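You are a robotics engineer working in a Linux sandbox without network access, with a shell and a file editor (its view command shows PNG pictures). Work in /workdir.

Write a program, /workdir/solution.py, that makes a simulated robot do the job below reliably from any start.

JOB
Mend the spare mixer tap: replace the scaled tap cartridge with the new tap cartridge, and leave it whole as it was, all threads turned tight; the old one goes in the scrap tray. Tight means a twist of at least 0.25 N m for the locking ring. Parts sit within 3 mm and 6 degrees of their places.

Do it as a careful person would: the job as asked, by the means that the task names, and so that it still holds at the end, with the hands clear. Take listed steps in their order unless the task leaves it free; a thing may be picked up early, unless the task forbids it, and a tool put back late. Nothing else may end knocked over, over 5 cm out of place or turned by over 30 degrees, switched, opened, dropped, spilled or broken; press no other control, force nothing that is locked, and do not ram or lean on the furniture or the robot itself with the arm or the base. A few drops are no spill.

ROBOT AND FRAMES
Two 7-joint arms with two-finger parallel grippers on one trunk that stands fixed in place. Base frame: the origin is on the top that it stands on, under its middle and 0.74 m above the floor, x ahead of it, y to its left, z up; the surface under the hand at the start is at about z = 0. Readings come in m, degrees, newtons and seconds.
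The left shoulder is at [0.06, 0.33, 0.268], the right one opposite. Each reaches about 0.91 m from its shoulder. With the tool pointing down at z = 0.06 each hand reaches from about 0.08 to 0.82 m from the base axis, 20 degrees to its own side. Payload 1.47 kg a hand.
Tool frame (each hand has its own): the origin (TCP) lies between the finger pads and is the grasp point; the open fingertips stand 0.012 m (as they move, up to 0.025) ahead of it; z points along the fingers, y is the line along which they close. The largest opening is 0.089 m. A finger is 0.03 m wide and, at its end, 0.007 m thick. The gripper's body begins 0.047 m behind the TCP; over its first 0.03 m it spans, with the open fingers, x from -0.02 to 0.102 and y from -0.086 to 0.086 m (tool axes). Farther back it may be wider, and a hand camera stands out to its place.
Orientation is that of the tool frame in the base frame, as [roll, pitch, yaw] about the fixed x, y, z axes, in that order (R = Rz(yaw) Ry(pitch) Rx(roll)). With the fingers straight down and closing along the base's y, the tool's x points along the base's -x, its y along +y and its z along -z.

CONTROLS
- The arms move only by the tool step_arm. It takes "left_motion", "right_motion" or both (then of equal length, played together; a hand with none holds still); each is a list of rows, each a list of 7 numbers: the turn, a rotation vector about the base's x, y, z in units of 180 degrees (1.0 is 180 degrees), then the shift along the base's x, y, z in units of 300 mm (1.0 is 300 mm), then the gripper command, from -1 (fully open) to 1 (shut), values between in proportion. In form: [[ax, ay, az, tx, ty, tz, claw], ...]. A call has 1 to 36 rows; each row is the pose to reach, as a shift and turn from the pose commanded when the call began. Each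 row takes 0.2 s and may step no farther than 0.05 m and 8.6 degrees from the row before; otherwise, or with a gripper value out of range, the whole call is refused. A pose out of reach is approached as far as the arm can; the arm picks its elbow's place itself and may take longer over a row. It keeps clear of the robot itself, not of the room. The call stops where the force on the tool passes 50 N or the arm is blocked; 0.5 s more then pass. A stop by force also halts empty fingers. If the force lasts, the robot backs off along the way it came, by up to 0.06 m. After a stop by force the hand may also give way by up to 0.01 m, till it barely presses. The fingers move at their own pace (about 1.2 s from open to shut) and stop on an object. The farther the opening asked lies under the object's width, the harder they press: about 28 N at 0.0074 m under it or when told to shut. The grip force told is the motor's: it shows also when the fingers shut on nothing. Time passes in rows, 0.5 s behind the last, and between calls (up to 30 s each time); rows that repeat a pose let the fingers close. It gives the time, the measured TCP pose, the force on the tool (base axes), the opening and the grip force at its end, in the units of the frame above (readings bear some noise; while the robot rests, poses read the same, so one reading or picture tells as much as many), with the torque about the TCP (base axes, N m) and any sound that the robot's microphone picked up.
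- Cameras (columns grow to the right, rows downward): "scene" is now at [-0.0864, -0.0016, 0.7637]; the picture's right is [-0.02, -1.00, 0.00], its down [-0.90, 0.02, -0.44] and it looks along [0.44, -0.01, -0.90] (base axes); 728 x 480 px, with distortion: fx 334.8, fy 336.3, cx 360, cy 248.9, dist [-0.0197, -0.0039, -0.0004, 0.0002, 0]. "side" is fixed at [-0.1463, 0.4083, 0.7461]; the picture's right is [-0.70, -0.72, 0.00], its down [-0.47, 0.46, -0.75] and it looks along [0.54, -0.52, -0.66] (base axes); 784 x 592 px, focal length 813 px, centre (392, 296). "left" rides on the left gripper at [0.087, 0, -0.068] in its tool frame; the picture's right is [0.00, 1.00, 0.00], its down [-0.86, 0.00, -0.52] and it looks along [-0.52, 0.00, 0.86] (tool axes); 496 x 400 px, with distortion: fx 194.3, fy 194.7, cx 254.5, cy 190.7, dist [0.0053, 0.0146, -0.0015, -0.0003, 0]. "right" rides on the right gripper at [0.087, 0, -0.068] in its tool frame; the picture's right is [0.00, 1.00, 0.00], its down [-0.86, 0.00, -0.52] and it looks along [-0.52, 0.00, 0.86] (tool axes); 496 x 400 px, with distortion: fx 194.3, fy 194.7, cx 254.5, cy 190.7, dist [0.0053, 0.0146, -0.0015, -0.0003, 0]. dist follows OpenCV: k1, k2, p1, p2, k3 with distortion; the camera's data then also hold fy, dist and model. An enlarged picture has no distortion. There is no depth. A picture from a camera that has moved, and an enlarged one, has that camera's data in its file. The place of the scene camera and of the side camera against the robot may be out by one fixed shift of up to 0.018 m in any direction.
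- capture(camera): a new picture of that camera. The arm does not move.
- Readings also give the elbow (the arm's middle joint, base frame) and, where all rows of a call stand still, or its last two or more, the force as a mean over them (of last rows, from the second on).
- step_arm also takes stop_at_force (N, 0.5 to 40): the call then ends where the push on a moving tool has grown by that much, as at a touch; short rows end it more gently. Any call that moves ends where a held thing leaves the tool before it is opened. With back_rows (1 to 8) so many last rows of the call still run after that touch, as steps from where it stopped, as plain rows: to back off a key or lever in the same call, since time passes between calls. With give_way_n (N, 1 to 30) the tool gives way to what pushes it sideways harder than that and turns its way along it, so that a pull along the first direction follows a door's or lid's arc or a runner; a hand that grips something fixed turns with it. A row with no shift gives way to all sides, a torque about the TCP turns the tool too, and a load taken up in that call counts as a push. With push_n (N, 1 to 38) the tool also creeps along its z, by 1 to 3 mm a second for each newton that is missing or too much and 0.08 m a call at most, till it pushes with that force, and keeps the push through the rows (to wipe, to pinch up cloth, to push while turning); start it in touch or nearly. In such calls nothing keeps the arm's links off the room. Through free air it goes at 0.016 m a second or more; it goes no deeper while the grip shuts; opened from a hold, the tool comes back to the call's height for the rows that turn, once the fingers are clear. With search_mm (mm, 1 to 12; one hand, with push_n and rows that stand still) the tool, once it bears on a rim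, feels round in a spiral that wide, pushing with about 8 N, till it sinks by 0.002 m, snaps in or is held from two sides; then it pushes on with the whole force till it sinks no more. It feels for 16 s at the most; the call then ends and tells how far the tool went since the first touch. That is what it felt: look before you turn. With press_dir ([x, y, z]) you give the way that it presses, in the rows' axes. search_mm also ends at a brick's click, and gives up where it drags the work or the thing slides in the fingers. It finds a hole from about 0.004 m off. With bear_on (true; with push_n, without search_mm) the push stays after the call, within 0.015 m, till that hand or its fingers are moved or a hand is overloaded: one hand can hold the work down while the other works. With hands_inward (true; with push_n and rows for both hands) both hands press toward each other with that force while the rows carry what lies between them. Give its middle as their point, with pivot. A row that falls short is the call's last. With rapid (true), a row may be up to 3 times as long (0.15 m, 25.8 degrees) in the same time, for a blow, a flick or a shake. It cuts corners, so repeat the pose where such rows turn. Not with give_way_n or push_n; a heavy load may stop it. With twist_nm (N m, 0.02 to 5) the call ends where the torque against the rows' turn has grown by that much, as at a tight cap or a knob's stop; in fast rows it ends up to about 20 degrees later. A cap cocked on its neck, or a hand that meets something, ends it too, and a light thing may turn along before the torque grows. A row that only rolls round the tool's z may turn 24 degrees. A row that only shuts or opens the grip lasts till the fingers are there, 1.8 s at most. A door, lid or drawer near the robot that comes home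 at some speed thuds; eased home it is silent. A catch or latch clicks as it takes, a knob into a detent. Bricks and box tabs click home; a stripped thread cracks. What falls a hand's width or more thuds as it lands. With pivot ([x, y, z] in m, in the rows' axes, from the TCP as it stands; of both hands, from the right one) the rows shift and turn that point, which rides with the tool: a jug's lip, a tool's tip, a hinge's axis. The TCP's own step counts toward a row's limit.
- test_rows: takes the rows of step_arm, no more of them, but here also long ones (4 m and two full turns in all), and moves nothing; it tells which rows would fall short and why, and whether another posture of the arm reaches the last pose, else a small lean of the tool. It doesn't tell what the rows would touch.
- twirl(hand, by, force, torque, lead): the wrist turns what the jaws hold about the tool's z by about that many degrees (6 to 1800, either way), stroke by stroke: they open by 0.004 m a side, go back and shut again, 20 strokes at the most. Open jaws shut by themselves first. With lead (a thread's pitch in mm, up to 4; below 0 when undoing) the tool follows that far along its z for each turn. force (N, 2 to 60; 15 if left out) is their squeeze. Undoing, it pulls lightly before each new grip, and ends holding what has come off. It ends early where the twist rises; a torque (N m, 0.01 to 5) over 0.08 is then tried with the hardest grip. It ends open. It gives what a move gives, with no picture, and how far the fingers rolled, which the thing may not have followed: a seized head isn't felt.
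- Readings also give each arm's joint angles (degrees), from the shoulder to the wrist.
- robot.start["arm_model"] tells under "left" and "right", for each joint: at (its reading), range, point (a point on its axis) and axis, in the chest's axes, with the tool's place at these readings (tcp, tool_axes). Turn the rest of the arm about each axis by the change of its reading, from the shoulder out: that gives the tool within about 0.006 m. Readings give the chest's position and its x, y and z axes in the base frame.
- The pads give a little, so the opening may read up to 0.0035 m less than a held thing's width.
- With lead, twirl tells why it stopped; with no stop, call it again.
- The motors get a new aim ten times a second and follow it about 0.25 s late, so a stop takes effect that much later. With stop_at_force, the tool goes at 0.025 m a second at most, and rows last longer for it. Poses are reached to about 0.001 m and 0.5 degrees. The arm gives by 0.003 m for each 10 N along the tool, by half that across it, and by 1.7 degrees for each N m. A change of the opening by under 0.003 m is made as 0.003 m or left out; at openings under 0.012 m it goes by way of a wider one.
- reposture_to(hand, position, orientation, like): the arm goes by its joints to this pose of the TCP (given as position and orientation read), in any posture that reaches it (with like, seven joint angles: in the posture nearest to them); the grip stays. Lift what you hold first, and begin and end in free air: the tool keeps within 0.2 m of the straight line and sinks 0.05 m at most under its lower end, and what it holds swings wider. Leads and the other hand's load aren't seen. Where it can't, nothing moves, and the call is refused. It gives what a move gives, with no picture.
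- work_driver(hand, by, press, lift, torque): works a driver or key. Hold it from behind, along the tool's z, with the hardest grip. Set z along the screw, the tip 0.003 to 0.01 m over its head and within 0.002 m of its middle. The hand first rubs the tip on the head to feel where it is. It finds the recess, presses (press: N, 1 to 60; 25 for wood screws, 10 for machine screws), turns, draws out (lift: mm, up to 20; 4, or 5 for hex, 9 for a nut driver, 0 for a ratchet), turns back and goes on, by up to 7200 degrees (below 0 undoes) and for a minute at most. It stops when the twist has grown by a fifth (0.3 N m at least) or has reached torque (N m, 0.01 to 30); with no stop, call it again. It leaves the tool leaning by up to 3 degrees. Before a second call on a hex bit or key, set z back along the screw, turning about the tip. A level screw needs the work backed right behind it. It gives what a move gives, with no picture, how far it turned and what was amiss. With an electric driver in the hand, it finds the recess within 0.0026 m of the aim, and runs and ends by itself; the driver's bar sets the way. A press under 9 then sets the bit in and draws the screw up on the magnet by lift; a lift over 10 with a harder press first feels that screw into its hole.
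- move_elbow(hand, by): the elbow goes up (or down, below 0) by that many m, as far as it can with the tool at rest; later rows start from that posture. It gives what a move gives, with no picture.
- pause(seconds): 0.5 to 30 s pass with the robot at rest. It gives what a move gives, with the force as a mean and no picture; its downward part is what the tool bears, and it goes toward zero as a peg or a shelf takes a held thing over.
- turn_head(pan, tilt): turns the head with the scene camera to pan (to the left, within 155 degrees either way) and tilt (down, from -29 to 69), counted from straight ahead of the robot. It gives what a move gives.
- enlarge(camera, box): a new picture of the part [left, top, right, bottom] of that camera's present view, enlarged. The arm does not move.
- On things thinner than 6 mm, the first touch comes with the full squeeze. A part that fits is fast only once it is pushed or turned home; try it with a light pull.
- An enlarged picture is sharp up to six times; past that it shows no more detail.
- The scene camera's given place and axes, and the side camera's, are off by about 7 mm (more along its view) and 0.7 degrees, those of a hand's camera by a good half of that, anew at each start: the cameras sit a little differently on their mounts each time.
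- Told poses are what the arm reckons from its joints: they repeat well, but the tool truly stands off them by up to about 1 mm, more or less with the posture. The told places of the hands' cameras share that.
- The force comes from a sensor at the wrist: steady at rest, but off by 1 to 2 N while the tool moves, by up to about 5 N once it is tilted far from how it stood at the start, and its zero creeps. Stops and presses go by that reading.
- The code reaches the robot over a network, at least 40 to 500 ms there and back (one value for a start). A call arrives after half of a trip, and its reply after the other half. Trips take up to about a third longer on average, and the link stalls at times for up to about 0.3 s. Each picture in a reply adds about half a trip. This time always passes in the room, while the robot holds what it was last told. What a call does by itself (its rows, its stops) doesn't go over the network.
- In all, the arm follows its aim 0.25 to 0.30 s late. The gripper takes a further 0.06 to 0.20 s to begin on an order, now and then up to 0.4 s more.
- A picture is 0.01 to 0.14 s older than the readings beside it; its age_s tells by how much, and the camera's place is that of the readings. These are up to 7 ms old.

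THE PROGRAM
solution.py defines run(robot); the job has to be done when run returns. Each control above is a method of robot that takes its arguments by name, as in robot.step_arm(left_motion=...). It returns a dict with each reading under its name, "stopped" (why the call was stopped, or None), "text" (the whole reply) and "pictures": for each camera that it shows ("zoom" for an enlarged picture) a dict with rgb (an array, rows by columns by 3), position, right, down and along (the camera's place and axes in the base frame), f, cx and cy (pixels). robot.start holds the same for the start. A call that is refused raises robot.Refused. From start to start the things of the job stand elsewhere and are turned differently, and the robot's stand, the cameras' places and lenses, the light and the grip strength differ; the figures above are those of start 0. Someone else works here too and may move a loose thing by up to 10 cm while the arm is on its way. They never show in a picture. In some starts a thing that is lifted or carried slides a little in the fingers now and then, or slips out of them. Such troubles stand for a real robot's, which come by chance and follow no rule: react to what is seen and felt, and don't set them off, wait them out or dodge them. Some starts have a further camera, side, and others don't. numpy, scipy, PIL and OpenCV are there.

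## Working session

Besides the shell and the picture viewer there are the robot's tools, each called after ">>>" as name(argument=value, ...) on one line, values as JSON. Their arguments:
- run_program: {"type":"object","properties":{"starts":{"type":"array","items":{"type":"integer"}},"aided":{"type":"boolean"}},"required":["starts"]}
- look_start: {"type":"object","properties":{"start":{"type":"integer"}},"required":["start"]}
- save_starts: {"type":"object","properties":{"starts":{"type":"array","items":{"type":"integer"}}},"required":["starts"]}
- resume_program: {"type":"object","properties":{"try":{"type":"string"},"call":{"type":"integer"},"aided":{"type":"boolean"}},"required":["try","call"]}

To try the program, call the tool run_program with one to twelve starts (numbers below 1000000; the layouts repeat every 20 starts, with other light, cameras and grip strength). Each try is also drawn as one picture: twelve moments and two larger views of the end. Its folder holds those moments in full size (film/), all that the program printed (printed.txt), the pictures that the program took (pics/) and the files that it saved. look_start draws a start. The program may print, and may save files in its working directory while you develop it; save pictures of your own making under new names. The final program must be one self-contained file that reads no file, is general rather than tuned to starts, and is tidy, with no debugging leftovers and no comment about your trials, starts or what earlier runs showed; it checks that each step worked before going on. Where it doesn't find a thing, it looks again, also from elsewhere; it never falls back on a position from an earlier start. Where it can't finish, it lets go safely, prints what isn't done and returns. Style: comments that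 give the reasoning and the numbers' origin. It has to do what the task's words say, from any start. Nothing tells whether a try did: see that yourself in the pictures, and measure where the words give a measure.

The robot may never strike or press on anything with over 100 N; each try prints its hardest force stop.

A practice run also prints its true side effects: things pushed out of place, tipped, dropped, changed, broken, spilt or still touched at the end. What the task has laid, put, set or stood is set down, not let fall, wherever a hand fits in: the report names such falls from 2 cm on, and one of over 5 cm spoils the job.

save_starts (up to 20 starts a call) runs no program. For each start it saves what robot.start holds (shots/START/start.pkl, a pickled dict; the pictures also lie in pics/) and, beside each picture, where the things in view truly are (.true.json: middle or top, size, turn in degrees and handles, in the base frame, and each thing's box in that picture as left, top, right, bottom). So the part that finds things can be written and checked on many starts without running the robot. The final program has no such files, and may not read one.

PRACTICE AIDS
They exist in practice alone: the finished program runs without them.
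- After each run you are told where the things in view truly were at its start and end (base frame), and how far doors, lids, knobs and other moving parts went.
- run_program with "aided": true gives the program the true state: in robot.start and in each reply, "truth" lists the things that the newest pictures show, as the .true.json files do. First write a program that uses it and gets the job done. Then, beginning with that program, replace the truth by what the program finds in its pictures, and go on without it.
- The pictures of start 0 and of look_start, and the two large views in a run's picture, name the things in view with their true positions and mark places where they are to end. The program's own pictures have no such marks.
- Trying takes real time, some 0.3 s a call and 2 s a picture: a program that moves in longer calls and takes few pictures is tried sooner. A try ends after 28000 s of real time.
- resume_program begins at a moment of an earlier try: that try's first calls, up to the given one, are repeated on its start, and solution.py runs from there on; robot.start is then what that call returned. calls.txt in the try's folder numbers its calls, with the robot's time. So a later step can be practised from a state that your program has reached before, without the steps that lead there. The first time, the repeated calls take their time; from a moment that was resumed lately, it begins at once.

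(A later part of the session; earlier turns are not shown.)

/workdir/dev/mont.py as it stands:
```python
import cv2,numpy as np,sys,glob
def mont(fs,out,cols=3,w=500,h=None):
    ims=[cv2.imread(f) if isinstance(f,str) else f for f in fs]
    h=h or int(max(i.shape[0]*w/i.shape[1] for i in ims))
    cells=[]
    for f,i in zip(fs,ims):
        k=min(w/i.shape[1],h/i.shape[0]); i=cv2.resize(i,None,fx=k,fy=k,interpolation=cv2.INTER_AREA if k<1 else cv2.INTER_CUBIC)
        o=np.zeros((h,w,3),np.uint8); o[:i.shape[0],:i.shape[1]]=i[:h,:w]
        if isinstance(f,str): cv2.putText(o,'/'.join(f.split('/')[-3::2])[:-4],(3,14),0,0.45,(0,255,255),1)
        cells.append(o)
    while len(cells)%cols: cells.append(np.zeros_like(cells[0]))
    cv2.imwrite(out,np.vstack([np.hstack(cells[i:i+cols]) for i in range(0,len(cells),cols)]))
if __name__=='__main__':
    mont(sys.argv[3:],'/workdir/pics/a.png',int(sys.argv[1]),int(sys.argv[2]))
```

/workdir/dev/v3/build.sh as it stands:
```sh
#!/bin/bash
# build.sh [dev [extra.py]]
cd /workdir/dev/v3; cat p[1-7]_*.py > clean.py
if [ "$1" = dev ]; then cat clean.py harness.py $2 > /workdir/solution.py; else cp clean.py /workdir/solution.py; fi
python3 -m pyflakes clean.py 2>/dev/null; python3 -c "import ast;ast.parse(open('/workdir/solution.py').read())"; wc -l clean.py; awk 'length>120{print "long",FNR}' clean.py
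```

```bash
cd /workdir/dev/v3 && cat harness.py drops.py rep.sh brief.py; ./build.sh dev
```

```text
# ======================= development harness (not part of the final program) =======================
import pickle as _pk, time as _tm, traceback as _tb
_LOG=open('log.txt','w'); _J=[]; _N=[0,0]; _TRUTH={}
def _log(*a): print(*a,file=_LOG,flush=True)
def _fmt(v):
    if isinstance(v,(Part,Arm)): return v.name
    if isinstance(v,Match): return f'<{_fmt(v.pose)} s={v.score:.2f}>'
    if isinstance(v,Grip): return f'<{_fmt(v.pose)} w={v.width*1000:.0f} use={v.use} c={v.cost:.2f}>'
    if isinstance(v,Pose): return f'({v.pos[0]*1000:.1f},{v.pos[1]*1000:.1f},{v.pos[2]*1000:.1f}|{v.yaw:.1f},{v.tilt:.1f})'
    if isinstance(v,(float,np.floating)): return f'{v:.4g}'
    if isinstance(v,np.ndarray): return str(np.round(v,3).tolist()) if v.size<4 else f'[{len(v)}]'
    if isinstance(v,(list,tuple)): return '['+','.join(_fmt(x) for x in v)+']' if len(v)<4 else f'[{len(v)}]'
    if isinstance(v,(str,int,bool,type(None),np.bool_)): return str(v)
    return type(v).__name__
_D=[0]
def _state():
    s=_J[0].scene; nm={WALL:'WALL',POSTS:'POSTS',LEAFLET:'LEAFLET',PARTS_TRAY:'PARTS_TRAY',SCRAP_TRAY:'SCRAP_TRAY'}; pn={HANDLE:'HANDLE',DOME:'DOME',RING:'RING',OLD:'OLD',NEW:'NEW',None:None}
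    T=lambda p:None if p is None else (p.rot,p.pos)
    return dict(tap=T(s.tap),fitted=[pn[p] for p in s.fitted],loose={pn[p]:T(q) for p,q in s.loose.items()},around={nm[p]:T(q) for p,q in s.around.items()},
        arms=[dict(pose=T(a.pose),gap=a.gap,asked=a.asked_gap,held=pn[a.held],in_hand=T(a.in_hand),grip=a.grip and (T(a.grip.pose),*a.grip[1:]),q=a.read('joint angles')) for a in s.arms],
        way_out=[T(p) for p in _J[0].way_out],fix=T(_J[0].scout.eyes.fix))
def _wrap(cls,name,after=None):
    f=getattr(cls,name)
    def g(self,*a,**k):
        _log('  '*_D[0]+f'{_N[0]} {self.name[0]+"." if isinstance(self,Arm) else ""}{name}({",".join(_fmt(x) for x in a)})'); _D[0]+=1
        if name in('regroup','pick_up','nudge','hand_over','set_down'): _pk.dump(dict(_state(),bench=_J[0].bench),open(f'state{_N[0]:04d}.pkl','wb'))
        try: r=f(self,*a,**k)
        except Exception as e:
            if not getattr(e,'_seen',0): e._seen=1; _log('  '*_D[0]+f'!! {_N[0]} {type(e).__name__}: {e} | at {_fmt(_J[0].left.pose)} gap {_J[0].left.gap}')
            raise
        finally: _D[0]-=1
        t=(_fmt(r) if r is not None else '')+(' '+after(self,*a) if after else '')
        if t: _log('  '*_D[0]+'  -> '+t)
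        return r
    setattr(cls,name,g)
for _n in 'look_round hold_tap let_tap_go grip_on_tap pick_up nudge set_down pull unscrew take_off scrap bring push start_thread screw tighten press put_on check_seated regroup wind_up hand_over fetch'.split(): _wrap(Job,_n)
for _n in 'choose let_go get_clear close_on'.split(): _wrap(Arm,_n)
for _n in 'calibrate measure_on_tap measure_loose seek examine examine_tap'.split(): _wrap(Scout,_n)
for _n in ('find_tap','measure_tap','measure_spout'): _wrap(Scout,_n,lambda s,*a:_fmt(s.scene.tap))
_wrap(Scout,'measure_in_hand',lambda s,*a:_fmt(s.left.held_pose))
_wrap(Scout,'measure_tray',lambda s,*a:_fmt(s.scene.around[SCRAP_TRAY]))
_wrap(Scout,'find_part',lambda s,p,*a:f'FOUND {p.name} '+('fitted' if p in s.scene.fitted else _fmt(s.scene.loose[p])))
_wrap(Eyes,'calibrate',lambda s,*a:_fmt(s.fix.pos*1000))
_call=Rig.call
def _c(self,control,**k):
    r=_call(self,control,**k); _N[0]+=1
    ex=[l[:150] for l in r['text'].split('\n') if not l.startswith(('left_','right_','time_s','chest','head','left joints','right joints')) and 'of its own' not in l and 'stops so far' not in l and l!='taken' and 'every row' not in l]
    for t in r.get('truth') or []:
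        if 'centre' in t: _TRUTH[t['name']]=t
    if control in('step_arm','pause') and _J:
        h=_J[0].right if 'right_motion' in k else _J[0].left
        _log('  '*_D[0]+f'. {_N[0]} {h.name[0]} {_fmt(h.pose)} F={np.round(h.force,1).tolist()} T={h.twist:.2f} g={h.gap} t={r["time_s"]} q={[round(x) for x in h.read("joint angles")]}')
    if ex: _log('  '*_D[0]+f'# {_N[0]} {control} {ex}')
    return r
Rig.call=_c
_view=Eyes.view
def _v(self,name,picture,rgb,screens):
    v=_view(self,name,picture,rgb,screens); v.k=_N[0]; v.im=np.ascontiguousarray(rgb[:,:,::-1])
    cv2.imwrite(f'raw{v.k:04d}.png',v.im)
    _pk.dump(dict(name=name,f=v.f,centre=v.centre,camera=(v.camera.rot,v.camera.pos),tool=(self.hand.pose.rot,self.hand.pose.pos),gap=self.hand.gap,truth=dict(_TRUTH),state=_state()),open(f'raw{v.k:04d}.pkl','wb'))
    return v
Eyes.view=_v
def _draw(v,shape,m,tag):
    _log('  '*_D[0]+f'~ v{v.k:04d} {tag}')
    if m.pose is not None:
        P,_,_=shape.outline(m.pose.inverse()(v.camera.pos)); ok=v.shows(m.pose(P))&~shape.hides(P,m.pose.inverse()(v.camera.pos)); v.im=v.im.copy()
        for q in v.pixels(m.pose(P[ok])): cv2.circle(v.im,(int(q[0]*16),int(q[1]*16)),12,(0,255,0),-1,cv2.LINE_AA,4)
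    cv2.imwrite(f'v{v.k:04d}.jpg',v.im)
_search,_refine=View.search,View.refine; _IN=[0]
def _s(self,shape,*a,**k):
    _IN[0]+=1; t=_tm.process_time(); r=_search(self,shape,*a,**k); _IN[0]-=1
    sec=[m.score for m in r[1:] if length(m.pose.pos-r[0].pose.pos)>0.004]+[0]
    _draw(self,shape,r[0],f'search {_fmt(r[0])} 2nd {sec[0]:.2f} {_tm.process_time()-t:.1f}s'); return r
def _r(self,shape,*a,**k):
    r=_refine(self,shape,*a,**k)
    if not _IN[0]: _draw(self,shape,r,f'refine {_fmt(r)}')
    return r
View.search,View.refine=_s,_r
_init=Job.__init__
def _i(self,robot): _init(self,robot); _J.append(self)
Job.__init__=_i
_run=run
def run(robot):
    try: _run(robot)
    except Exception: _log(_tb.format_exc()); print(_tb.format_exc()[-700:])
    _log('END calls',_N[0],'cpu',_tm.process_time())

# ---- practice only: let each part fall once on purpose, to exercise the recovery
_RNG=[None]; _TODO=[]; _rise=Arm.rise
def _drop(self,height=TRAVEL):
    if self.held in _TODO and self.name=='left' and self.pose.pos[2]<height-0.03:
        part=self.held; _TODO.remove(part); r=_RNG[0]
        up=r.uniform(0.03,0.15); side=r.normal(0,0.004,2)
        self.go(Pose(turn(heading(r.uniform(0,360)),abs(r.normal(0,12))*(up>0.05))@self.pose.rot,self.pose.pos+UP*up+at(side,0)*(up>0.05)),step=0.015)
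        _log(f'DROP {part.name} from {up:.3f}')
        self.move(gap=min(self.grip.width+0.03,OPEN)); self.move(gap=0)
        self.check_hold()
    _rise(self,height)
Arm.rise=_drop
def _run(robot):
    job=Job(robot); _RNG[0]=np.random.default_rng(int(abs(job.left.pose.pos[0]*1e5+job.right.pose.pos[1]*1e7+robot.start['pictures']['scene']['rgb'].sum())))
    job.look_round(); job.insist(job.scout.calibrate)
    def recover(part):
        if part in job.scene.fitted: job.detach(part)
        job.fetch(part); job.set_aside(job.left)
    for part in (NEW,HANDLE,DOME,RING,OLD):
        _TODO.append(part)
        try: job.insist(job.scrap if part is OLD else recover,part); _log('RESULT ok',part.name); print('ok',part.name)
        except (Failed,robot.Refused) as e:
            _log('RESULT FAIL',part.name,e); print('FAIL',part.name,e); job.wind_up()
            if part in job.scene.fitted or job.scene.lies_on_tap(part) or job.left.held: break
    job.wind_up()
#!/bin/bash
# rep.sh NNN : short report on a batch
cd /workdir/runs
for d in $1_*; do echo "=== $d $(tail -1 $d/log.txt)"; grep -E '!!|leant|out of reach|thud|crack|left the tool|blocked|Traceback|Error|fall short' $d/log.txt | sed 's/^ *//' | cut -c1-${2:-190} | head -${3:-12}; done
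import sys,re,glob,pickle,numpy as np
TN={'scaled cartridge':'scaled tap cartridge','new cartridge':'new tap cartridge'}
for run in sys.argv[1:]:
  for d in sorted(glob.glob(f'/workdir/runs/{run}' if '_' in run else f'/workdir/runs/{run}_*'),key=lambda s:int(s.split('start')[-1])):
    out=[]; k=0; last=None; skip=False
    for l in open(d+'/log.txt'):
        l=l.strip(); m=re.match(r'~ v(\d+)',l)
        if m: k=int(m[1])
        t=None
        if l.startswith('DROP'): t='\n  D '+l.split()[1]
        elif 'FOUND' in l:
            n=re.search(r'FOUND (\w+ \w+) (.*)',l); tr=pickle.load(open(f'{d}/raw{k:04d}.pkl','rb'))['truth'].get(TN.get(n[1],n[1]))
            v=[float(x) for x in re.findall(r'-?[\d.]+',n[2])]
            t=f'{k}:F('+(f'{v[0]:.0f},{v[1]:.0f},{v[2]:.0f}/{v[4]:.0f}' if v else 'fit')+(')=T(%d,%d,%d/%d)'%(*np.array(tr['centre'])*1000,tr.get('tilt',0)) if tr else ')')
        elif l.startswith('!!') and 'left the fingers' not in l: t=re.sub(r'!! (\d+) \w+: (.*?) \|.*',r'\1:\2',l).replace('the ','')[:42]
        elif re.match(r'\d+ (nudge|hand_over)',l): t=l.split()[1][:5]
        elif l.startswith('RESULT'): t=l.split()[1]
        if t:
            key=re.sub(r'^\d+:','',t)[:9]
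            if sum(key in o for o in out[-6:])<1 or t[0] in '\noF': out.append(t)
    print(d.split('/')[-1],' ; '.join(out))
1999 clean.py
```

>>> run_program(starts=[40,41,42,43,44,45,46,47,48,49,50,51])

```text
start 40: the program ran to its end; ended at 1124 s after 609 calls; force stops 0; side effects: none; picture: runs/027_start40/film.png
truly, at the start (base frame, m): spare mixer tap middle [0.246, 0.057, 0.074], turned -90.0 degrees; new tap cartridge middle [0.339, 0.224, 0.042], turned -92.0 degrees; dome cover middle [0.246, 0.087, 0.148], turned -90.0 degrees; tap handle middle [0.246, 0.053, 0.182], turned -90.0 degrees; scrap tray top [0.278, -0.184, 0.004], turned -87.0 degrees; leaflet middle [0.548, 0.03, 0.133], turned -81.0 degrees; parts tray middle [0.286, 0.28, 0.006], turned -92.0 degrees; scrap tray middle [0.278, -0.184, 0.006], turned -87.0 degrees
truly, at the end (base frame, m): spare mixer tap middle [0.245, 0.056, 0.074], turned -90.0 degrees; new tap cartridge middle [0.245, 0.086, 0.15], turned -130.0 degrees; dome cover middle [0.245, 0.086, 0.148], turned -148.0 degrees; tap handle middle [0.245, 0.052, 0.182], turned -90.0 degrees; scaled tap cartridge middle [0.278, -0.185, 0.042], turned 120.0 degrees; scrap tray top [0.278, -0.184, 0.004], turned -87.0 degrees; parts tray middle [0.286, 0.28, 0.006], turned -92.0 degrees; scrap tray middle [0.278, -0.184, 0.006], turned -87.0 degrees
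Stopped: the tap is not where it was. Not done: fit the tap handle.

start 41: the program ran to its end; ended at 819 s after 489 calls; force stops 0; side effects: none; picture: runs/027_start41/film.png
truly, at the start (base frame, m): spare mixer tap middle [0.292, 0.102, 0.074], turned -110.0 degrees; new tap cartridge middle [0.399, 0.294, 0.042], turned -99.0 degrees; dome cover middle [0.303, 0.13, 0.148], turned -110.0 degrees; tap handle middle [0.291, 0.098, 0.182], turned -110.0 degrees; scrap tray top [0.337, -0.158, 0.004], turned -90.0 degrees; leaflet middle [0.596, 0.117, 0.133], turned -90.0 degrees; parts tray middle [0.353, 0.357, 0.006], turned -99.0 degrees; scrap tray middle [0.337, -0.158, 0.006], turned -90.0 degrees
truly, at the end (base frame, m): spare mixer tap middle [0.291, 0.102, 0.074], turned -112.0 degrees; new tap cartridge middle [0.302, 0.13, 0.15], turned -141.0 degrees; dome cover middle [0.302, 0.13, 0.148], turned 154.0 degrees; tap handle middle [0.29, 0.099, 0.182], turned -112.0 degrees; scaled tap cartridge middle [0.338, -0.157, 0.042], turned -1.0 degrees; scrap tray top [0.337, -0.158, 0.004], turned -90.0 degrees; parts tray middle [0.354, 0.357, 0.006], turned -99.0 degrees
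Stopped: the right hand cannot reach the spout. Not done: fit the tap handle.

start 42: the program ran to its end; ended at 784 s after 461 calls; force stops 0; side effects: none; picture: runs/027_start42/film.png
truly, at the start (base frame, m): spare mixer tap middle [0.26, 0.052, 0.074], turned -109.0 degrees; new tap cartridge middle [0.424, 0.22, 0.042], turned -89.0 degrees; dome cover middle [0.269, 0.08, 0.148], turned -109.0 degrees; tap handle middle [0.259, 0.048, 0.182], turned -109.0 degrees; scrap tray top [0.334, -0.206, 0.004], turned -100.0 degrees; parts tray middle [0.368, 0.274, 0.006], turned -89.0 degrees; scrap tray middle [0.334, -0.206, 0.006], turned -100.0 degrees; leaflet middle [0.61, 0.047, 0.133], turned -86.0 degrees
truly, at the end (base frame, m): spare mixer tap middle [0.258, 0.052, 0.074], turned -110.0 degrees; new tap cartridge middle [0.268, 0.08, 0.15], turned -126.0 degrees; dome cover middle [0.268, 0.08, 0.148], turned 117.0 degrees; tap handle middle [0.257, 0.049, 0.182], turned -109.0 degrees; scaled tap cartridge middle [0.336, -0.203, 0.042], turned -179.0 degrees; scrap tray top [0.334, -0.206, 0.004], turned -100.0 degrees; parts tray middle [0.368, 0.274, 0.006], turned -89.0 degrees; scrap tray middle [0.334, -0.206, 0.006], turned -100.0 degrees
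The tap has its new cartridge and is whole again; the old one is in the scrap tray.

start 43: the program ran to its end; ended at 773 s after 454 calls; force stops 0; side effects: none; picture: runs/027_start43/film.png
truly, at the start (base frame, m): spare mixer tap middle [0.322, 0.151, 0.074], turned -83.0 degrees; new tap cartridge middle [0.315, 0.37, 0.042], turned -85.0 degrees; dome cover middle [0.318, 0.181, 0.148], turned -83.0 degrees; tap handle middle [0.322, 0.147, 0.182], turned -83.0 degrees; scrap tray top [0.234, -0.105, 0.004], turned -78.0 degrees; leaflet middle [0.514, 0.119, 0.133], turned -92.0 degrees; scrap tray middle [0.234, -0.105, 0.006], turned -78.0 degrees; parts tray middle [0.255, 0.42, 0.006], turned -85.0 degrees
truly, at the end (base frame, m): spare mixer tap middle [0.321, 0.151, 0.074], turned -83.0 degrees; new tap cartridge middle [0.318, 0.181, 0.15], turned -131.0 degrees; locking ring middle [0.318, 0.181, 0.146], turned -74.0 degrees; dome cover middle [0.318, 0.181, 0.148], turned 60.0 degrees; tap handle middle [0.322, 0.147, 0.182], turned -83.0 degrees; scaled tap cartridge middle [0.234, -0.105, 0.042], turned 120.0 degrees; scrap tray top [0.234, -0.105, 0.004], turned -78.0 degrees; parts tray middle [0.255, 0.42, 0.006], turned -85.0 degrees
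The tap has its new cartridge and is whole again; the old one is in the scrap tray.

start 44: the program ran to its end; ended at 1260 s after 582 calls; force stops 0; side effects: none; picture: runs/027_start44/film.png
truly, at the start (base frame, m): spare mixer tap middle [0.315, -0.009, 0.074], turned -84.0 degrees; new tap cartridge middle [0.322, 0.209, 0.042], turned -80.0 degrees; dome cover middle [0.312, 0.021, 0.148], turned -84.0 degrees; tap handle middle [0.316, -0.012, 0.182], turned -84.0 degrees; scrap tray top [0.258, -0.226, 0.004], turned -88.0 degrees; leaflet middle [0.515, 0.049, 0.133], turned -85.0 degrees; scrap tray middle [0.258, -0.226, 0.006], turned -88.0 degrees
truly, at the end (base frame, m): spare mixer tap middle [0.314, -0.008, 0.074], turned -84.0 degrees; new tap cartridge middle [0.311, 0.022, 0.15], turned -103.0 degrees; dome cover middle [0.311, 0.022, 0.148], turned -96.0 degrees; tap handle middle [0.315, -0.012, 0.182], turned -84.0 degrees; scaled tap cartridge middle [0.257, -0.225, 0.042], turned 131.0 degrees; scrap tray top [0.258, -0.226, 0.004], turned -88.0 degrees; parts tray middle [0.259, 0.254, 0.006], turned -80.0 degrees; scrap tray middle [0.258, -0.226, 0.006], turned -88.0 degrees
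The tap has its new cartridge and is whole again; the old one is in the scrap tray.

start 45: the program ran to its end; ended at 1044 s after 544 calls; force stops 0; side effects: none; picture: runs/027_start45/film.png
truly, at the start (base frame, m): spare mixer tap middle [0.261, 0.042, 0.074], turned -96.0 degrees; new tap cartridge middle [0.377, 0.239, 0.042], turned -77.0 degrees; dome cover middle [0.264, 0.072, 0.148], turned -96.0 degrees; tap handle middle [0.261, 0.039, 0.182], turned -96.0 degrees; scrap tray top [0.309, -0.177, 0.004], turned -94.0 degrees; leaflet middle [0.568, 0.146, 0.133], turned -87.0 degrees; parts tray middle [0.311, 0.281, 0.006], turned -77.0 degrees; scrap tray middle [0.309, -0.177, 0.006], turned -94.0 degrees
truly, at the end (base frame, m): spare mixer tap middle [0.261, 0.042, 0.074], turned -96.0 degrees; new tap cartridge middle [0.264, 0.072, 0.15], turned -113.0 degrees; dome cover middle [0.264, 0.072, 0.148], turned 161.0 degrees; tap handle middle [0.26, 0.039, 0.182], turned -96.0 degrees; scaled tap cartridge middle [0.31, -0.175, 0.042], turned -179.0 degrees; scrap tray top [0.309, -0.177, 0.004], turned -94.0 degrees; parts tray middle [0.311, 0.281, 0.006], turned -77.0 degrees; scrap tray middle [0.309, -0.177, 0.006], turned -94.0 degrees
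The tap has its new cartridge and is whole again; the old one is in the scrap tray.

start 46: the program ran to its end; ended at 818 s after 486 calls; force stops 0; side effects: none; picture: runs/027_start46/film.png
truly, at the start (base frame, m): spare mixer tap middle [0.406, 0.089, 0.074], turned -92.0 degrees; new tap cartridge middle [0.39, 0.259, 0.042], turned -92.0 degrees; dome cover middle [0.407, 0.12, 0.148], turned -92.0 degrees; tap handle middle [0.406, 0.086, 0.182], turned -92.0 degrees; scrap tray top [0.33, -0.172, 0.004], turned -111.0 degrees; parts tray middle [0.337, 0.316, 0.006], turned -92.0 degrees; leaflet middle [0.597, 0.145, 0.133], turned -89.0 degrees; scrap tray middle [0.33, -0.172, 0.006], turned -111.0 degrees
truly, at the end (base frame, m): spare mixer tap middle [0.406, 0.09, 0.074], turned -92.0 degrees; new tap cartridge middle [0.407, 0.12, 0.15], turned -109.0 degrees; dome cover middle [0.407, 0.12, 0.148], turned -166.0 degrees; tap handle middle [0.407, 0.086, 0.182], turned -91.0 degrees; scaled tap cartridge middle [0.331, -0.173, 0.042], turned 180.0 degrees; scrap tray top [0.33, -0.172, 0.004], turned -111.0 degrees; parts tray middle [0.337, 0.316, 0.006], turned -92.0 degrees
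The tap has its new cartridge and is whole again; the old one is in the scrap tray.

start 47: the program ran to its end; ended at 1079 s after 551 calls; force stops 0; side effects: none; picture: runs/027_start47/film.png
truly, at the start (base frame, m): spare mixer tap middle [0.298, -0.06, 0.074], turned -96.0 degrees; new tap cartridge middle [0.383, 0.115, 0.042], turned -91.0 degrees; dome cover middle [0.301, -0.03, 0.148], turned -96.0 degrees; tap handle middle [0.298, -0.064, 0.182], turned -96.0 degrees; scrap tray top [0.344, -0.321, 0.004], turned -109.0 degrees; leaflet middle [0.598, 0.001, 0.133], turned -86.0 degrees; parts tray middle [0.329, 0.171, 0.006], turned -91.0 degrees; scrap tray middle [0.344, -0.321, 0.006], turned -109.0 degrees
truly, at the end (base frame, m): spare mixer tap middle [0.299, -0.06, 0.074], turned -96.0 degrees; new tap cartridge middle [0.301, -0.03, 0.15], turned -117.0 degrees; dome cover middle [0.302, -0.03, 0.148], turned 169.0 degrees; tap handle middle [0.298, -0.063, 0.182], turned -96.0 degrees; scaled tap cartridge middle [0.334, -0.263, 0.042], turned -30.0 degrees; scrap tray top [0.344, -0.321, 0.004], turned -109.0 degrees; scrap tray middle [0.344, -0.321, 0.006], turned -109.0 degrees
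The tap has its new cartridge and is whole again; the old one is in the scrap tray.

start 48: the program ran to its end; ended at 1093 s after 655 calls; force stops 0; side effects: none; picture: runs/027_start48/film.png
truly, at the start (base frame, m): spare mixer tap middle [0.263, 0.054, 0.074], turned -77.0 degrees; new tap cartridge middle [0.388, 0.231, 0.042], turned -88.0 degrees; dome cover middle [0.256, 0.083, 0.148], turned -77.0 degrees; tap handle middle [0.264, 0.051, 0.182], turned -77.0 degrees; scrap tray top [0.358, -0.222, 0.004], turned -95.0 degrees; leaflet middle [0.613, 0.121, 0.133], turned -94.0 degrees; parts tray middle [0.331, 0.284, 0.006], turned -88.0 degrees; scrap tray middle [0.358, -0.222, 0.006], turned -95.0 degrees
truly, at the end (base frame, m): spare mixer tap middle [0.263, 0.054, 0.074], turned -77.0 degrees; new tap cartridge middle [0.256, 0.084, 0.15], turned -125.0 degrees; dome cover middle [0.257, 0.084, 0.148], turned -110.0 degrees; tap handle middle [0.264, 0.051, 0.182], turned -76.0 degrees; scaled tap cartridge middle [0.36, -0.221, 0.042], turned -121.0 degrees; scrap tray top [0.358, -0.222, 0.004], turned -95.0 degrees; parts tray middle [0.331, 0.284, 0.006], turned -88.0 degrees; scrap tray middle [0.358, -0.222, 0.006], turned -95.0 degrees
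Stopped: the tap is not where it was. Not done: fit the tap handle.

start 49: the program ran to its end; ended at 980 s after 533 calls; force stops 0; side effects: none; picture: runs/027_start49/film.png
truly, at the start (base frame, m): spare mixer tap middle [0.305, 0.041, 0.074], turned -76.0 degrees; new tap cartridge middle [0.382, 0.269, 0.042], turned -80.0 degrees; dome cover middle [0.298, 0.071, 0.148], turned -76.0 degrees; tap handle middle [0.306, 0.038, 0.182], turned -76.0 degrees; scrap tray top [0.292, -0.204, 0.004], turned -85.0 degrees; leaflet middle [0.563, -0.002, 0.133], turned -93.0 degrees; scrap tray middle [0.292, -0.204, 0.006], turned -85.0 degrees; parts tray middle [0.318, 0.314, 0.006], turned -80.0 degrees
truly, at the end (base frame, m): spare mixer tap middle [0.305, 0.042, 0.074], turned -76.0 degrees; new tap cartridge middle [0.298, 0.071, 0.15], turned -112.0 degrees; dome cover middle [0.298, 0.071, 0.148], turned -2.0 degrees; tap handle middle [0.307, 0.039, 0.182], turned -75.0 degrees; scaled tap cartridge middle [0.293, -0.201, 0.042], turned -151.0 degrees; scrap tray top [0.292, -0.204, 0.004], turned -85.0 degrees; parts tray middle [0.318, 0.314, 0.006], turned -80.0 degrees; scrap tray middle [0.292, -0.204, 0.006], turned -85.0 degrees
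The tap has its new cartridge and is whole again; the old one is in the scrap tray.

start 50: the program ran to its end; ended at 985 s after 568 calls; force stops 0; side effects: none; picture: runs/027_start50/film.png
truly, at the start (base frame, m): spare mixer tap middle [0.351, -0.065, 0.074], turned -90.0 degrees; new tap cartridge middle [0.328, 0.123, 0.042], turned -97.0 degrees; dome cover middle [0.351, -0.035, 0.148], turned -90.0 degrees; tap handle middle [0.351, -0.069, 0.182], turned -90.0 degrees; scrap tray top [0.296, -0.281, 0.004], turned -96.0 degrees; leaflet middle [0.539, -0.126, 0.133], turned -89.0 degrees; scrap tray middle [0.296, -0.281, 0.006], turned -96.0 degrees
truly, at the end (base frame, m): spare mixer tap middle [0.352, -0.065, 0.074], turned -89.0 degrees; new tap cartridge middle [0.351, -0.035, 0.15], turned -104.0 degrees; dome cover middle [0.351, -0.035, 0.148], turned 172.0 degrees; tap handle middle [0.352, -0.069, 0.182], turned -89.0 degrees; scaled tap cartridge middle [0.302, -0.25, 0.042], turned -90.0 degrees; scrap tray top [0.296, -0.281, 0.004], turned -96.0 degrees; scrap tray middle [0.296, -0.281, 0.006], turned -96.0 degrees; parts tray middle [0.28, 0.184, 0.006], turned -97.0 degrees
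The tap has its new cartridge and is whole again; the old one is in the scrap tray.

start 51: the program ran to its end; ended at 828 s after 457 calls; force stops 0; side effects: none; picture: runs/027_start51/film.png
truly, at the start (base frame, m): spare mixer tap middle [0.168, 0.056, 0.074], turned -107.0 degrees; new tap cartridge middle [0.333, 0.225, 0.042], turned -93.0 degrees; dome cover middle [0.177, 0.085, 0.148], turned -107.0 degrees; tap handle middle [0.167, 0.053, 0.182], turned -107.0 degrees; scrap tray top [0.28, -0.213, 0.004], turned -99.0 degrees; leaflet middle [0.549, -0.033, 0.133], turned -82.0 degrees; parts tray middle [0.281, 0.283, 0.006], turned -93.0 degrees; scrap tray middle [0.28, -0.213, 0.006], turned -99.0 degrees
truly, at the end (base frame, m): spare mixer tap middle [0.169, 0.057, 0.074], turned -108.0 degrees; new tap cartridge middle [0.178, 0.085, 0.15], turned -144.0 degrees; dome cover middle [0.178, 0.085, 0.148], turned 127.0 degrees; tap handle middle [0.168, 0.054, 0.182], turned -108.0 degrees; scaled tap cartridge middle [0.281, -0.211, 0.042], turned 177.0 degrees; scrap tray top [0.28, -0.213, 0.004], turned -99.0 degrees; parts tray middle [0.281, 0.283, 0.006], turned -93.0 degrees; scrap tray middle [0.28, -0.213, 0.006], turned -99.0 degrees
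The tap has its new cartridge and is whole again; the old one is in the scrap tray.
```

```bash
cd /workdir/dev/v3 && ./rep.sh 027 170 14
```

```text
=== 027_start40 END calls 609 cpu 211.205672409
!! 161 Mishap: the scaled cartridge is not on the tap | at (246.6,86.7,250.3|30.1,179.6) gap 0.0422
# 400 step_arm ['heard: thud', 'stopped in row 15 (left hand): the held thing left the tool; the commanded pose is now the measured one']
!! 400 Mishap: the dome cover left the fingers | at (380.5,429.8,250.1|60.2,179.7) gap 0.0392
# 459 step_arm ['stopped in row 3 (left hand): the held thing left the tool; the commanded pose is now the measured one']
!! 508 Mishap: the tap is not where it was | at (244.2,85.2,252.3|-104.7,179.7) gap 0.0622
!! 522 Mishap: the tap is not where it was | at (243.4,85.0,250.5|-104.9,180.0) gap 0.0622
!! 536 Mishap: the tap is not where it was | at (244.0,85.1,250.1|-104.9,179.9) gap 0.0622
!! 550 Mishap: the tap is not where it was | at (243.7,84.3,250.0|-104.7,179.8) gap 0.0622
!! 564 Mishap: the tap is not where it was | at (243.6,83.5,250.9|-105.1,179.6) gap 0.0622
!! 578 Mishap: the tap is not where it was | at (243.5,84.5,250.3|-104.6,179.7) gap 0.0622
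!! 592 Mishap: the tap is not where it was | at (243.3,85.1,249.8|-104.6,179.8) gap 0.0622
!! 606 Mishap: the tap is not where it was | at (244.0,84.4,250.4|-104.8,179.8) gap 0.0622
# 609 move_elbow ['left hand out of reach, approached as far as the arm can: row 1']
=== 027_start41 END calls 489 cpu 103.35719828
!! 469 Mishap: the tap is not where it was | at (302.0,129.4,249.8|-96.2,179.8) gap 0.0612
!! 484 Failed: the right hand cannot reach the spout | at (335.7,317.1,299.4|76.2,179.8) gap 0.0887
=== 027_start42 END calls 461 cpu 86.199856451
# 200 move_elbow ['right hand out of reach, approached as far as the arm can: row 1']
=== 027_start43 END calls 454 cpu 77.850465419
=== 027_start44 END calls 582 cpu 113.388817972
!! 455 Mishap: the tap is not where it was | at (310.1,27.0,256.6|-82.8,175.0) gap 0.0613
# 510 step_arm ['stopped in row 3 (left hand): the held thing left the tool; the commanded pose is now the measured one']
!! 514 Mishap: the tap is not where it was | at (310.8,21.7,249.9|-98.6,179.9) gap 0.0613
=== 027_start45 END calls 544 cpu 110.371551058
!! 278 Mishap: the locking ring is not where it was | at (351.4,470.2,88.7|14.9,179.9) gap 0.0657
!! 481 Mishap: the tap is not where it was | at (265.9,71.8,250.0|-95.7,179.8) gap 0.0612
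=== 027_start46 END calls 486 cpu 88.775173727
=== 027_start47 END calls 551 cpu 173.955914575
!! 430 Mishap: the tap is not where it was | at (300.0,-28.8,255.9|-80.9,179.6) gap 0.0624
!! 444 Mishap: the tap is not where it was | at (300.8,-30.1,250.7|-110.3,179.6) gap 0.062
!! 458 Mishap: the tap is not where it was | at (300.3,-29.7,250.0|-110.1,179.9) gap 0.062
!! 472 Mishap: the tap is not where it was | at (300.6,-29.2,249.4|-110.3,179.9) gap 0.062
!! 486 Mishap: the tap is not where it was | at (301.1,-29.6,249.7|-110.9,180.0) gap 0.062
# 543 step_arm ['stopped in row 3 (left hand): the held thing left the tool; the commanded pose is now the measured one']
=== 027_start48 END calls 655 cpu 209.961171372
!! 272 Mishap: the left hand met something on its way | at (481.9,399.3,38.0|-0.1,179.9) gap 0.0656
# 408 step_arm ['stopped in row 1 (left hand): the held thing left the tool; the commanded pose is now the measured one']
!! 460 Mishap: the tap is not where it was | at (256.7,84.7,252.7|-91.8,179.8) gap 0.0626
!! 474 Mishap: the tap is not where it was | at (260.0,83.7,249.6|-94.3,179.8) gap 0.0609
!! 535 Mishap: the tap is not where it was | at (258.1,82.8,250.9|-91.9,179.9) gap 0.0615
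!! 550 Mishap: the tap is not where it was | at (261.2,83.4,250.2|-94.4,179.6) gap 0.0615
!! 565 Mishap: the tap is not where it was | at (260.3,83.2,249.9|-93.6,179.9) gap 0.0615
# 618 step_arm ['stopped in row 3 (left hand): the held thing left the tool; the commanded pose is now the measured one']
!! 622 Mishap: the tap is not where it was | at (257.8,83.5,250.2|-91.7,179.8) gap 0.0619
!! 637 Mishap: the tap is not where it was | at (260.4,84.0,248.9|-94.3,179.9) gap 0.0619
!! 652 Mishap: the tap is not where it was | at (261.1,83.1,250.2|-94.2,179.9) gap 0.0619
=== 027_start49 END calls 533 cpu 112.784217842
!! 451 Mishap: the tap is not where it was | at (297.6,71.9,250.3|-74.7,179.9) gap 0.0616
!! 465 Mishap: the tap is not where it was | at (295.5,70.6,250.6|-88.9,179.8) gap 0.0616
=== 027_start50 END calls 568 cpu 100.613852566
# 145 step_arm ['stopped in row 5 (left hand): the held thing left the tool; the commanded pose is now the measured one']
!! 145 Mishap: the locking ring left the fingers | at (351.6,-34.7,228.3|68.4,179.6) gap 0.0
!! 502 Mishap: the tap is not where it was | at (351.6,-34.3,250.6|-74.4,179.9) gap 0.0612
# 560 step_arm ['stopped in row 3 (left hand): the held thing left the tool; the commanded pose is now the measured one']
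=== 027_start51 END calls 457 cpu 86.151270162
# 48 test_rows ["right hand would fall short: row 2, 3, 4, 5 (row 2: the arm would meet the robot's body; short by 0.074 m and 0.0 degrees; another posture of the arm "]
# 49 test_rows ["right hand would fall short: row 2, 3, 4, 5 (row 2: the arm would meet the robot's body; short by 0.064 m and 0.0 degrees; another posture of the arm "]
# 50 test_rows ["right hand would fall short: row 2, 3, 4, 5 (row 2: the arm would meet the robot's body; short by 0.033 m and 0.0 degrees; another posture of the arm "]
# 457 move_elbow ['left hand out of reach, approached as far as the arm can: row 1']
```

```bash
cd /workdir/runs; for s in 40 41 42 43 44 45 46 47 48 49 50 51; do echo "== $s"; grep -E -A2 'measure_spout' 027_start$s/log.txt | grep -E '~ v' | sed 's/^ *//' | cut -c1-90 | tr '\n' ';' ; echo; done; sed -n '/ 4[0-9][0-9] put_on(tap handle/,$p' 027_start41/log.txt | grep -v '^ *\. ' | cut -c1-200 | head -70
```

```text
== 40
~ v0049 refine <(244.2,85.1,0.0|-89.8,0.0) s=0.61>;~ v0188 refine <(244.1,84.2,0.0|-90.2,0.0) s=0.54>;~ v0475 refine <(244.4,84.3,0.0|-89.9,0.0) s=0.50>;
== 41
~ v0051 refine <(304.6,128.6,-0.0|-109.6,0.0) s=0.49>;~ v0418 refine <(302.5,130.0,0.0|-110.9,0.0) s=0.49>;
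== 42
~ v0050 refine <(268.7,80.5,0.0|-108.8,0.0) s=0.61>;~ v0427 refine <(267.8,81.0,0.0|-109.1,0.0) s=0.59>;~ v0459 refine <(267.7,80.7,-0.0|-109.4,0.0) s=0.70>;
== 43
~ v0050 refine <(315.7,179.2,0.0|-83.0,0.0) s=0.64>;~ v0404 refine <(316.9,179.6,0.0|-83.3,0.0) s=0.58>;~ v0452 refine <(317.1,180.6,0.0|-83.4,0.0) s=0.57>;
== 44
~ v0050 refine <(312.6,21.2,0.0|-83.3,0.0) s=0.68>;~ v0421 refine <(310.3,22.0,0.0|-83.5,0.0) s=0.58>;~ v0579 refine <(310.4,21.4,0.0|-83.8,0.0) s=0.65>;
== 45
~ v0050 refine <(263.7,72.1,0.0|-96.2,0.0) s=0.58>;~ v0431 refine <(265.1,72.1,0.0|-95.9,0.0) s=0.55>;~ v0541 refine <(264.8,72.8,0.0|-95.9,0.0) s=0.64>;
== 46
~ v0049 refine <(406.6,118.4,0.0|-91.6,0.0) s=0.65>;~ v0429 refine <(407.7,119.2,0.0|-91.6,0.0) s=0.58>;~ v0484 refine <(407.7,119.2,0.0|-91.6,0.0) s=0.70>;
== 47
~ v0052 refine <(300.5,-30.1,0.0|-95.7,0.0) s=0.52>;~ v0399 refine <(301.7,-29.5,0.0|-95.8,0.0) s=0.54>;~ v0548 refine <(301.7,-29.6,0.0|-96.1,0.0) s=0.61>;
== 48
~ v0049 refine <(256.5,82.2,0.0|-76.9,0.0) s=0.59>;~ v0427 refine <(257.5,82.6,0.0|-76.9,0.0) s=0.54>;
== 49
~ v0049 refine <(298.4,71.6,0.0|-75.9,0.0) s=0.67>;~ v0401 refine <(297.2,71.8,0.0|-74.8,0.0) s=0.52>;~ v0530 refine <(297.3,71.4,0.0|-75.0,0.0) s=0.63>;
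== 50
~ v0051 refine <(352.7,-36.4,0.0|-89.1,0.0) s=0.72>;~ v0173 refine <(352.7,-37.1,0.0|-89.1,0.0) s=0.39>;~ v0449 refine <(351.5,-34.9,-0.0|-88.7,0.0) s=0.59>;~ v0565 refine <(351.2,-35.7,-0.0|-88.7,0.0) s=0.68>;
== 51
~ v0053 refine <(175.0,84.8,0.0|-107.7,0.0) s=0.68>;~ v0420 refine <(179.1,85.2,0.0|-108.7,0.0) s=0.55>;~ v0454 refine <(178.7,85.8,0.0|-108.7,0.0) s=0.68>;
```

```bash
cd /workdir/runs; sed -n '/put_on(tap handle/,$p' 027_start41/log.txt | grep -v '^ *\. ' | cut -c1-220 | head -70; for s in 40 41 42 43 44 45 46 47 48 49 50 51; do echo "== $s"; grep -E -A2 ' measure_tap' 027_start$s/log.txt | grep -E '~ v' | sed -E 's/.*v0([0-9]+).*s=([0-9.]+).*2nd ([0-9.]+).*/\1:\2(\3)/' | tr '\n' ' ' ; echo; done
```

```text
405 put_on(tap handle)
  405 fetch(tap handle)
    405 pick_up(tap handle)
      405 let_tap_go()
      405 l.choose([443],Room,0.065)
        -> <(370.5,390.1,30.0|-105.6,180.0) w=44 use=0 c=0.03>
      408 measure_loose(tap handle)
        ~ v0409 search <(370.0,390.0,4.0|-120.6,0.0) s=0.73> 2nd 0.20 0.2s
        -> (370.0,390.0,4.0|-120.6,0.0)
      409 l.close_on(tap handle,(370.0,390.0,4.0|-120.6,0.0),<(370.0,390.0,30.0|-105.6,180.0) w=44 use=0 c=0.03>)
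  413 let_tap_go()
  413 bring(tap handle)
    416 measure_tap()
      ~ v0417 search <(302.5,130.3,0.0|-109.6,0.0) s=0.48> 2nd 0.00 0.6s
      -> View (302.5,130.3,0.0|-109.6,0.0)
    417 measure_spout()
      ~ v0418 refine <(302.5,130.0,0.0|-110.9,0.0) s=0.49>
      ->  (302.5,130.3,0.0|-110.9,0.0)
    419 measure_in_hand()
      ~ v0420 search <(302.8,130.3,223.9|-110.7,0.2) s=0.77> 2nd 0.00 0.4s
      ~ v0420 refine <(302.8,130.2,223.9|-110.7,0.2) s=0.76>
      -> True (302.8,130.7,224.2|-110.5,0.2)
  422 push(tap handle,20)
  440 l.let_go()
  448 press(tap handle)
    # 451 step_arm ["stopped in row 11 (left hand): the force on the tool changed by as much as was asked; the commanded pose now lies on the row's line, as far along as t"]
    # 461 step_arm ['heard: snap']
  467 check_seated(tap handle)
    468 measure_on_tap(tap handle)
      468 measure_tap()
        ~ v0469 search <(302.3,129.3,0.0|-110.9,0.0) s=0.20> 2nd 0.11 0.6s
        !! 469 Mishap: the tap is not where it was | at (302.0,129.4,249.8|-96.2,179.8) gap 0.0612
469 regroup(tap handle)
  470 l.get_clear()
  470 let_tap_go()
  470 r.get_clear()
  470 find_part(tap handle,[0.302, 0.129, 0.25])
    470 find_tap()
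      470 seek(tap,Shape,[11],[0.303, 0.13, 0.0],0.27,0.006)
        ~ v0474 search <(290.6,132.3,0.0|-104.5,0.0) s=0.33> 2nd 0.31 1.4s
        ~ v0475 refine <(289.9,133.1,0.0|-103.8,0.0) s=0.38>
        -> (289.9,133.1,0.0|-103.8,0.0)
      ->  (289.9,133.1,0.0|-103.8,0.0)
    478 examine_tap(tap handle)
      ~ v0479 search <(302.3,129.4,166.2|-112.1,0.7) s=0.69> 2nd 0.47 12.5s
      ~ v0479 search <(302.4,129.4,166.1|-112.1,0.6) s=0.69> 2nd 0.00 1.2s
      ~ v0479 search <(299.4,127.2,171.2|-112.0,0.0) s=0.43> 2nd 0.12 1.1s
      -> [<(302.3,129.4,166.2|-112.1,0.7) s=0.69>,False]
    ->  FOUND tap handle (302.3,129.4,166.2|-112.1,0.7)
479 put_on(tap handle)
  479 fetch(tap handle)
    479 pick_up(tap handle)
      479 hold_tap()
        !! 484 Failed: the right hand cannot reach the spout | at (335.7,317.1,299.4|76.2,179.8) gap 0.0887
484 wind_up()
  484 l.get_clear()
  484 let_tap_go()
  486 r.get_clear()
END calls 489 cpu 103.35719828
== 40
056:0.36(0.25) 083:0.48(0.15) 112:0.51(0.08) 161:0.57(0.19) 195:0.54(0.18) 260:0.46(0.00) 305:0.51(0.24) 320:0.47(0.11) 391:0.44(0.15) 420:0.46(0.18) 463:0.40(0.00) 474:0.41(0.11) 508:0.21(0.13) 522:0.20(0.12) 536:0.19(0.12) 550:0.19(0.11) 564:0.21(0.12) 578:0.21(0.12) 592:0.20(0.12) 606:0.20(0.14) 
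== 41
058:0.32(0.24) 091:0.42(0.15) 117:0.47(0.14) 168:0.52(0.18) 232:0.43(0.19) 277:0.54(0.17) 291:0.52(0.13) 365:0.43(0.17) 377:0.50(0.00) 405:0.41(0.19) 417:0.48(0.00) 469:0.20(0.11) 
== 42
059:0.39(0.22) 087:0.55(0.00) 117:0.58(0.13) 166:0.56(0.17) 230:0.53(0.16) 278:0.62(0.16) 290:0.53(0.11) 362:0.52(0.18) 376:0.52(0.17) 415:0.49(0.16) 426:0.54(0.11) 458:0.22(0.09) 
== 43
057:0.35(0.18) 086:0.46(0.20) 114:0.53(0.16) 163:0.52(0.22) 229:0.49(0.00) 274:0.53(0.15) 289:0.53(0.00) 350:0.55(0.12) 365:0.59(0.00) 391:0.48(0.22) 403:0.55(0.00) 451:0.34(0.15) 
== 44
057:0.38(0.18) 083:0.48(0.00) 112:0.53(0.19) 161:0.51(0.21) 226:0.51(0.00) 273:0.62(0.00) 284:0.48(0.14) 351:0.54(0.00) 366:0.50(0.00) 406:0.45(0.10) 420:0.52(0.10) 455:0.22(0.10) 469:0.34(0.16) 514:0.21(0.13) 529:0.36(0.18) 578:0.35(0.14) 
== 45
057:0.36(0.20) 085:0.53(0.09) 113:0.56(0.12) 164:0.58(0.00) 229:0.54(0.17) 274:0.57(0.20) 296:0.57(0.17) 359:0.47(0.00) 375:0.50(0.17) 417:0.48(0.17) 430:0.54(0.07) 481:0.22(0.16) 495:0.23(0.13) 540:0.35(0.13) 
== 46
056:0.39(0.18) 084:0.54(0.11) 111:0.51(0.15) 166:0.64(0.19) 228:0.48(0.00) 273:0.58(0.15) 285:0.54(0.12) 361:0.56(0.13) 372:0.52(0.00) 416:0.47(0.00) 428:0.57(0.00) 483:0.34(0.21) 
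== 47
059:0.35(0.16) 085:0.51(0.08) 115:0.53(0.10) 163:0.53(0.16) 225:0.46(0.00) 272:0.53(0.00) 284:0.54(0.15) 345:0.50(0.08) 359:0.54(0.15) 387:0.48(0.17) 398:0.56(0.10) 430:0.22(0.13) 444:0.20(0.10) 458:0.20(0.10) 472:0.19(0.10) 486:0.22(0.10) 500:0.28(0.10) 547:0.27(0.10) 
== 48
056:0.33(0.15) 083:0.40(0.07) 108:0.48(0.17) 158:0.47(0.00) 218:0.41(0.00) 265:0.54(0.00) 295:0.47(0.13) 359:0.51(0.16) 371:0.50(0.21) 412:0.41(0.12) 426:0.45(0.08) 460:0.18(0.11) 474:0.17(0.12) 488:0.24(0.10) 535:0.16(0.09) 550:0.15(0.09) 565:0.16(0.12) 580:0.25(0.10) 622:0.16(0.12) 637:0.16(0.08) 652:0.19(0.09) 
== 49
056:0.36(0.19) 084:0.42(0.00) 110:0.50(0.00) 158:0.45(0.00) 224:0.43(0.24) 270:0.52(0.00) 282:0.49(0.14) 347:0.47(0.00) 360:0.45(0.11) 388:0.40(0.12) 400:0.50(0.07) 451:0.19(0.05) 465:0.19(0.10) 479:0.33(0.13) 529:0.23(0.11) 
== 50
058:0.42(0.22) 085:0.53(0.00) 111:0.50(0.12) 181:0.48(0.13) 203:0.59(0.19) 264:0.51(0.00) 314:0.58(0.21) 329:0.60(0.16) 390:0.54(0.13) 404:0.57(0.12) 435:0.49(0.00) 448:0.63(0.00) 502:0.20(0.13) 516:0.35(0.22) 564:0.33(0.22) 
== 51
060:0.39(0.14) 087:0.50(0.00) 116:0.52(0.12) 165:0.69(0.23) 226:0.51(0.00) 270:0.58(0.18) 282:0.59(0.14) 349:0.46(0.10) 361:0.54(0.14) 405:0.47(0.11) 419:0.54(0.12) 453:0.24(0.06) 
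```

```bash
cd /workdir/runs; python3 /workdir/dev/mont.py 3 500 027_start41/v0469.jpg 027_start41/v0058.jpg 027_start41/v0475.jpg 027_start48/v0460.jpg 027_start48/v0056.jpg 027_start41/v0479.jpg
```

```text
(no output)
```

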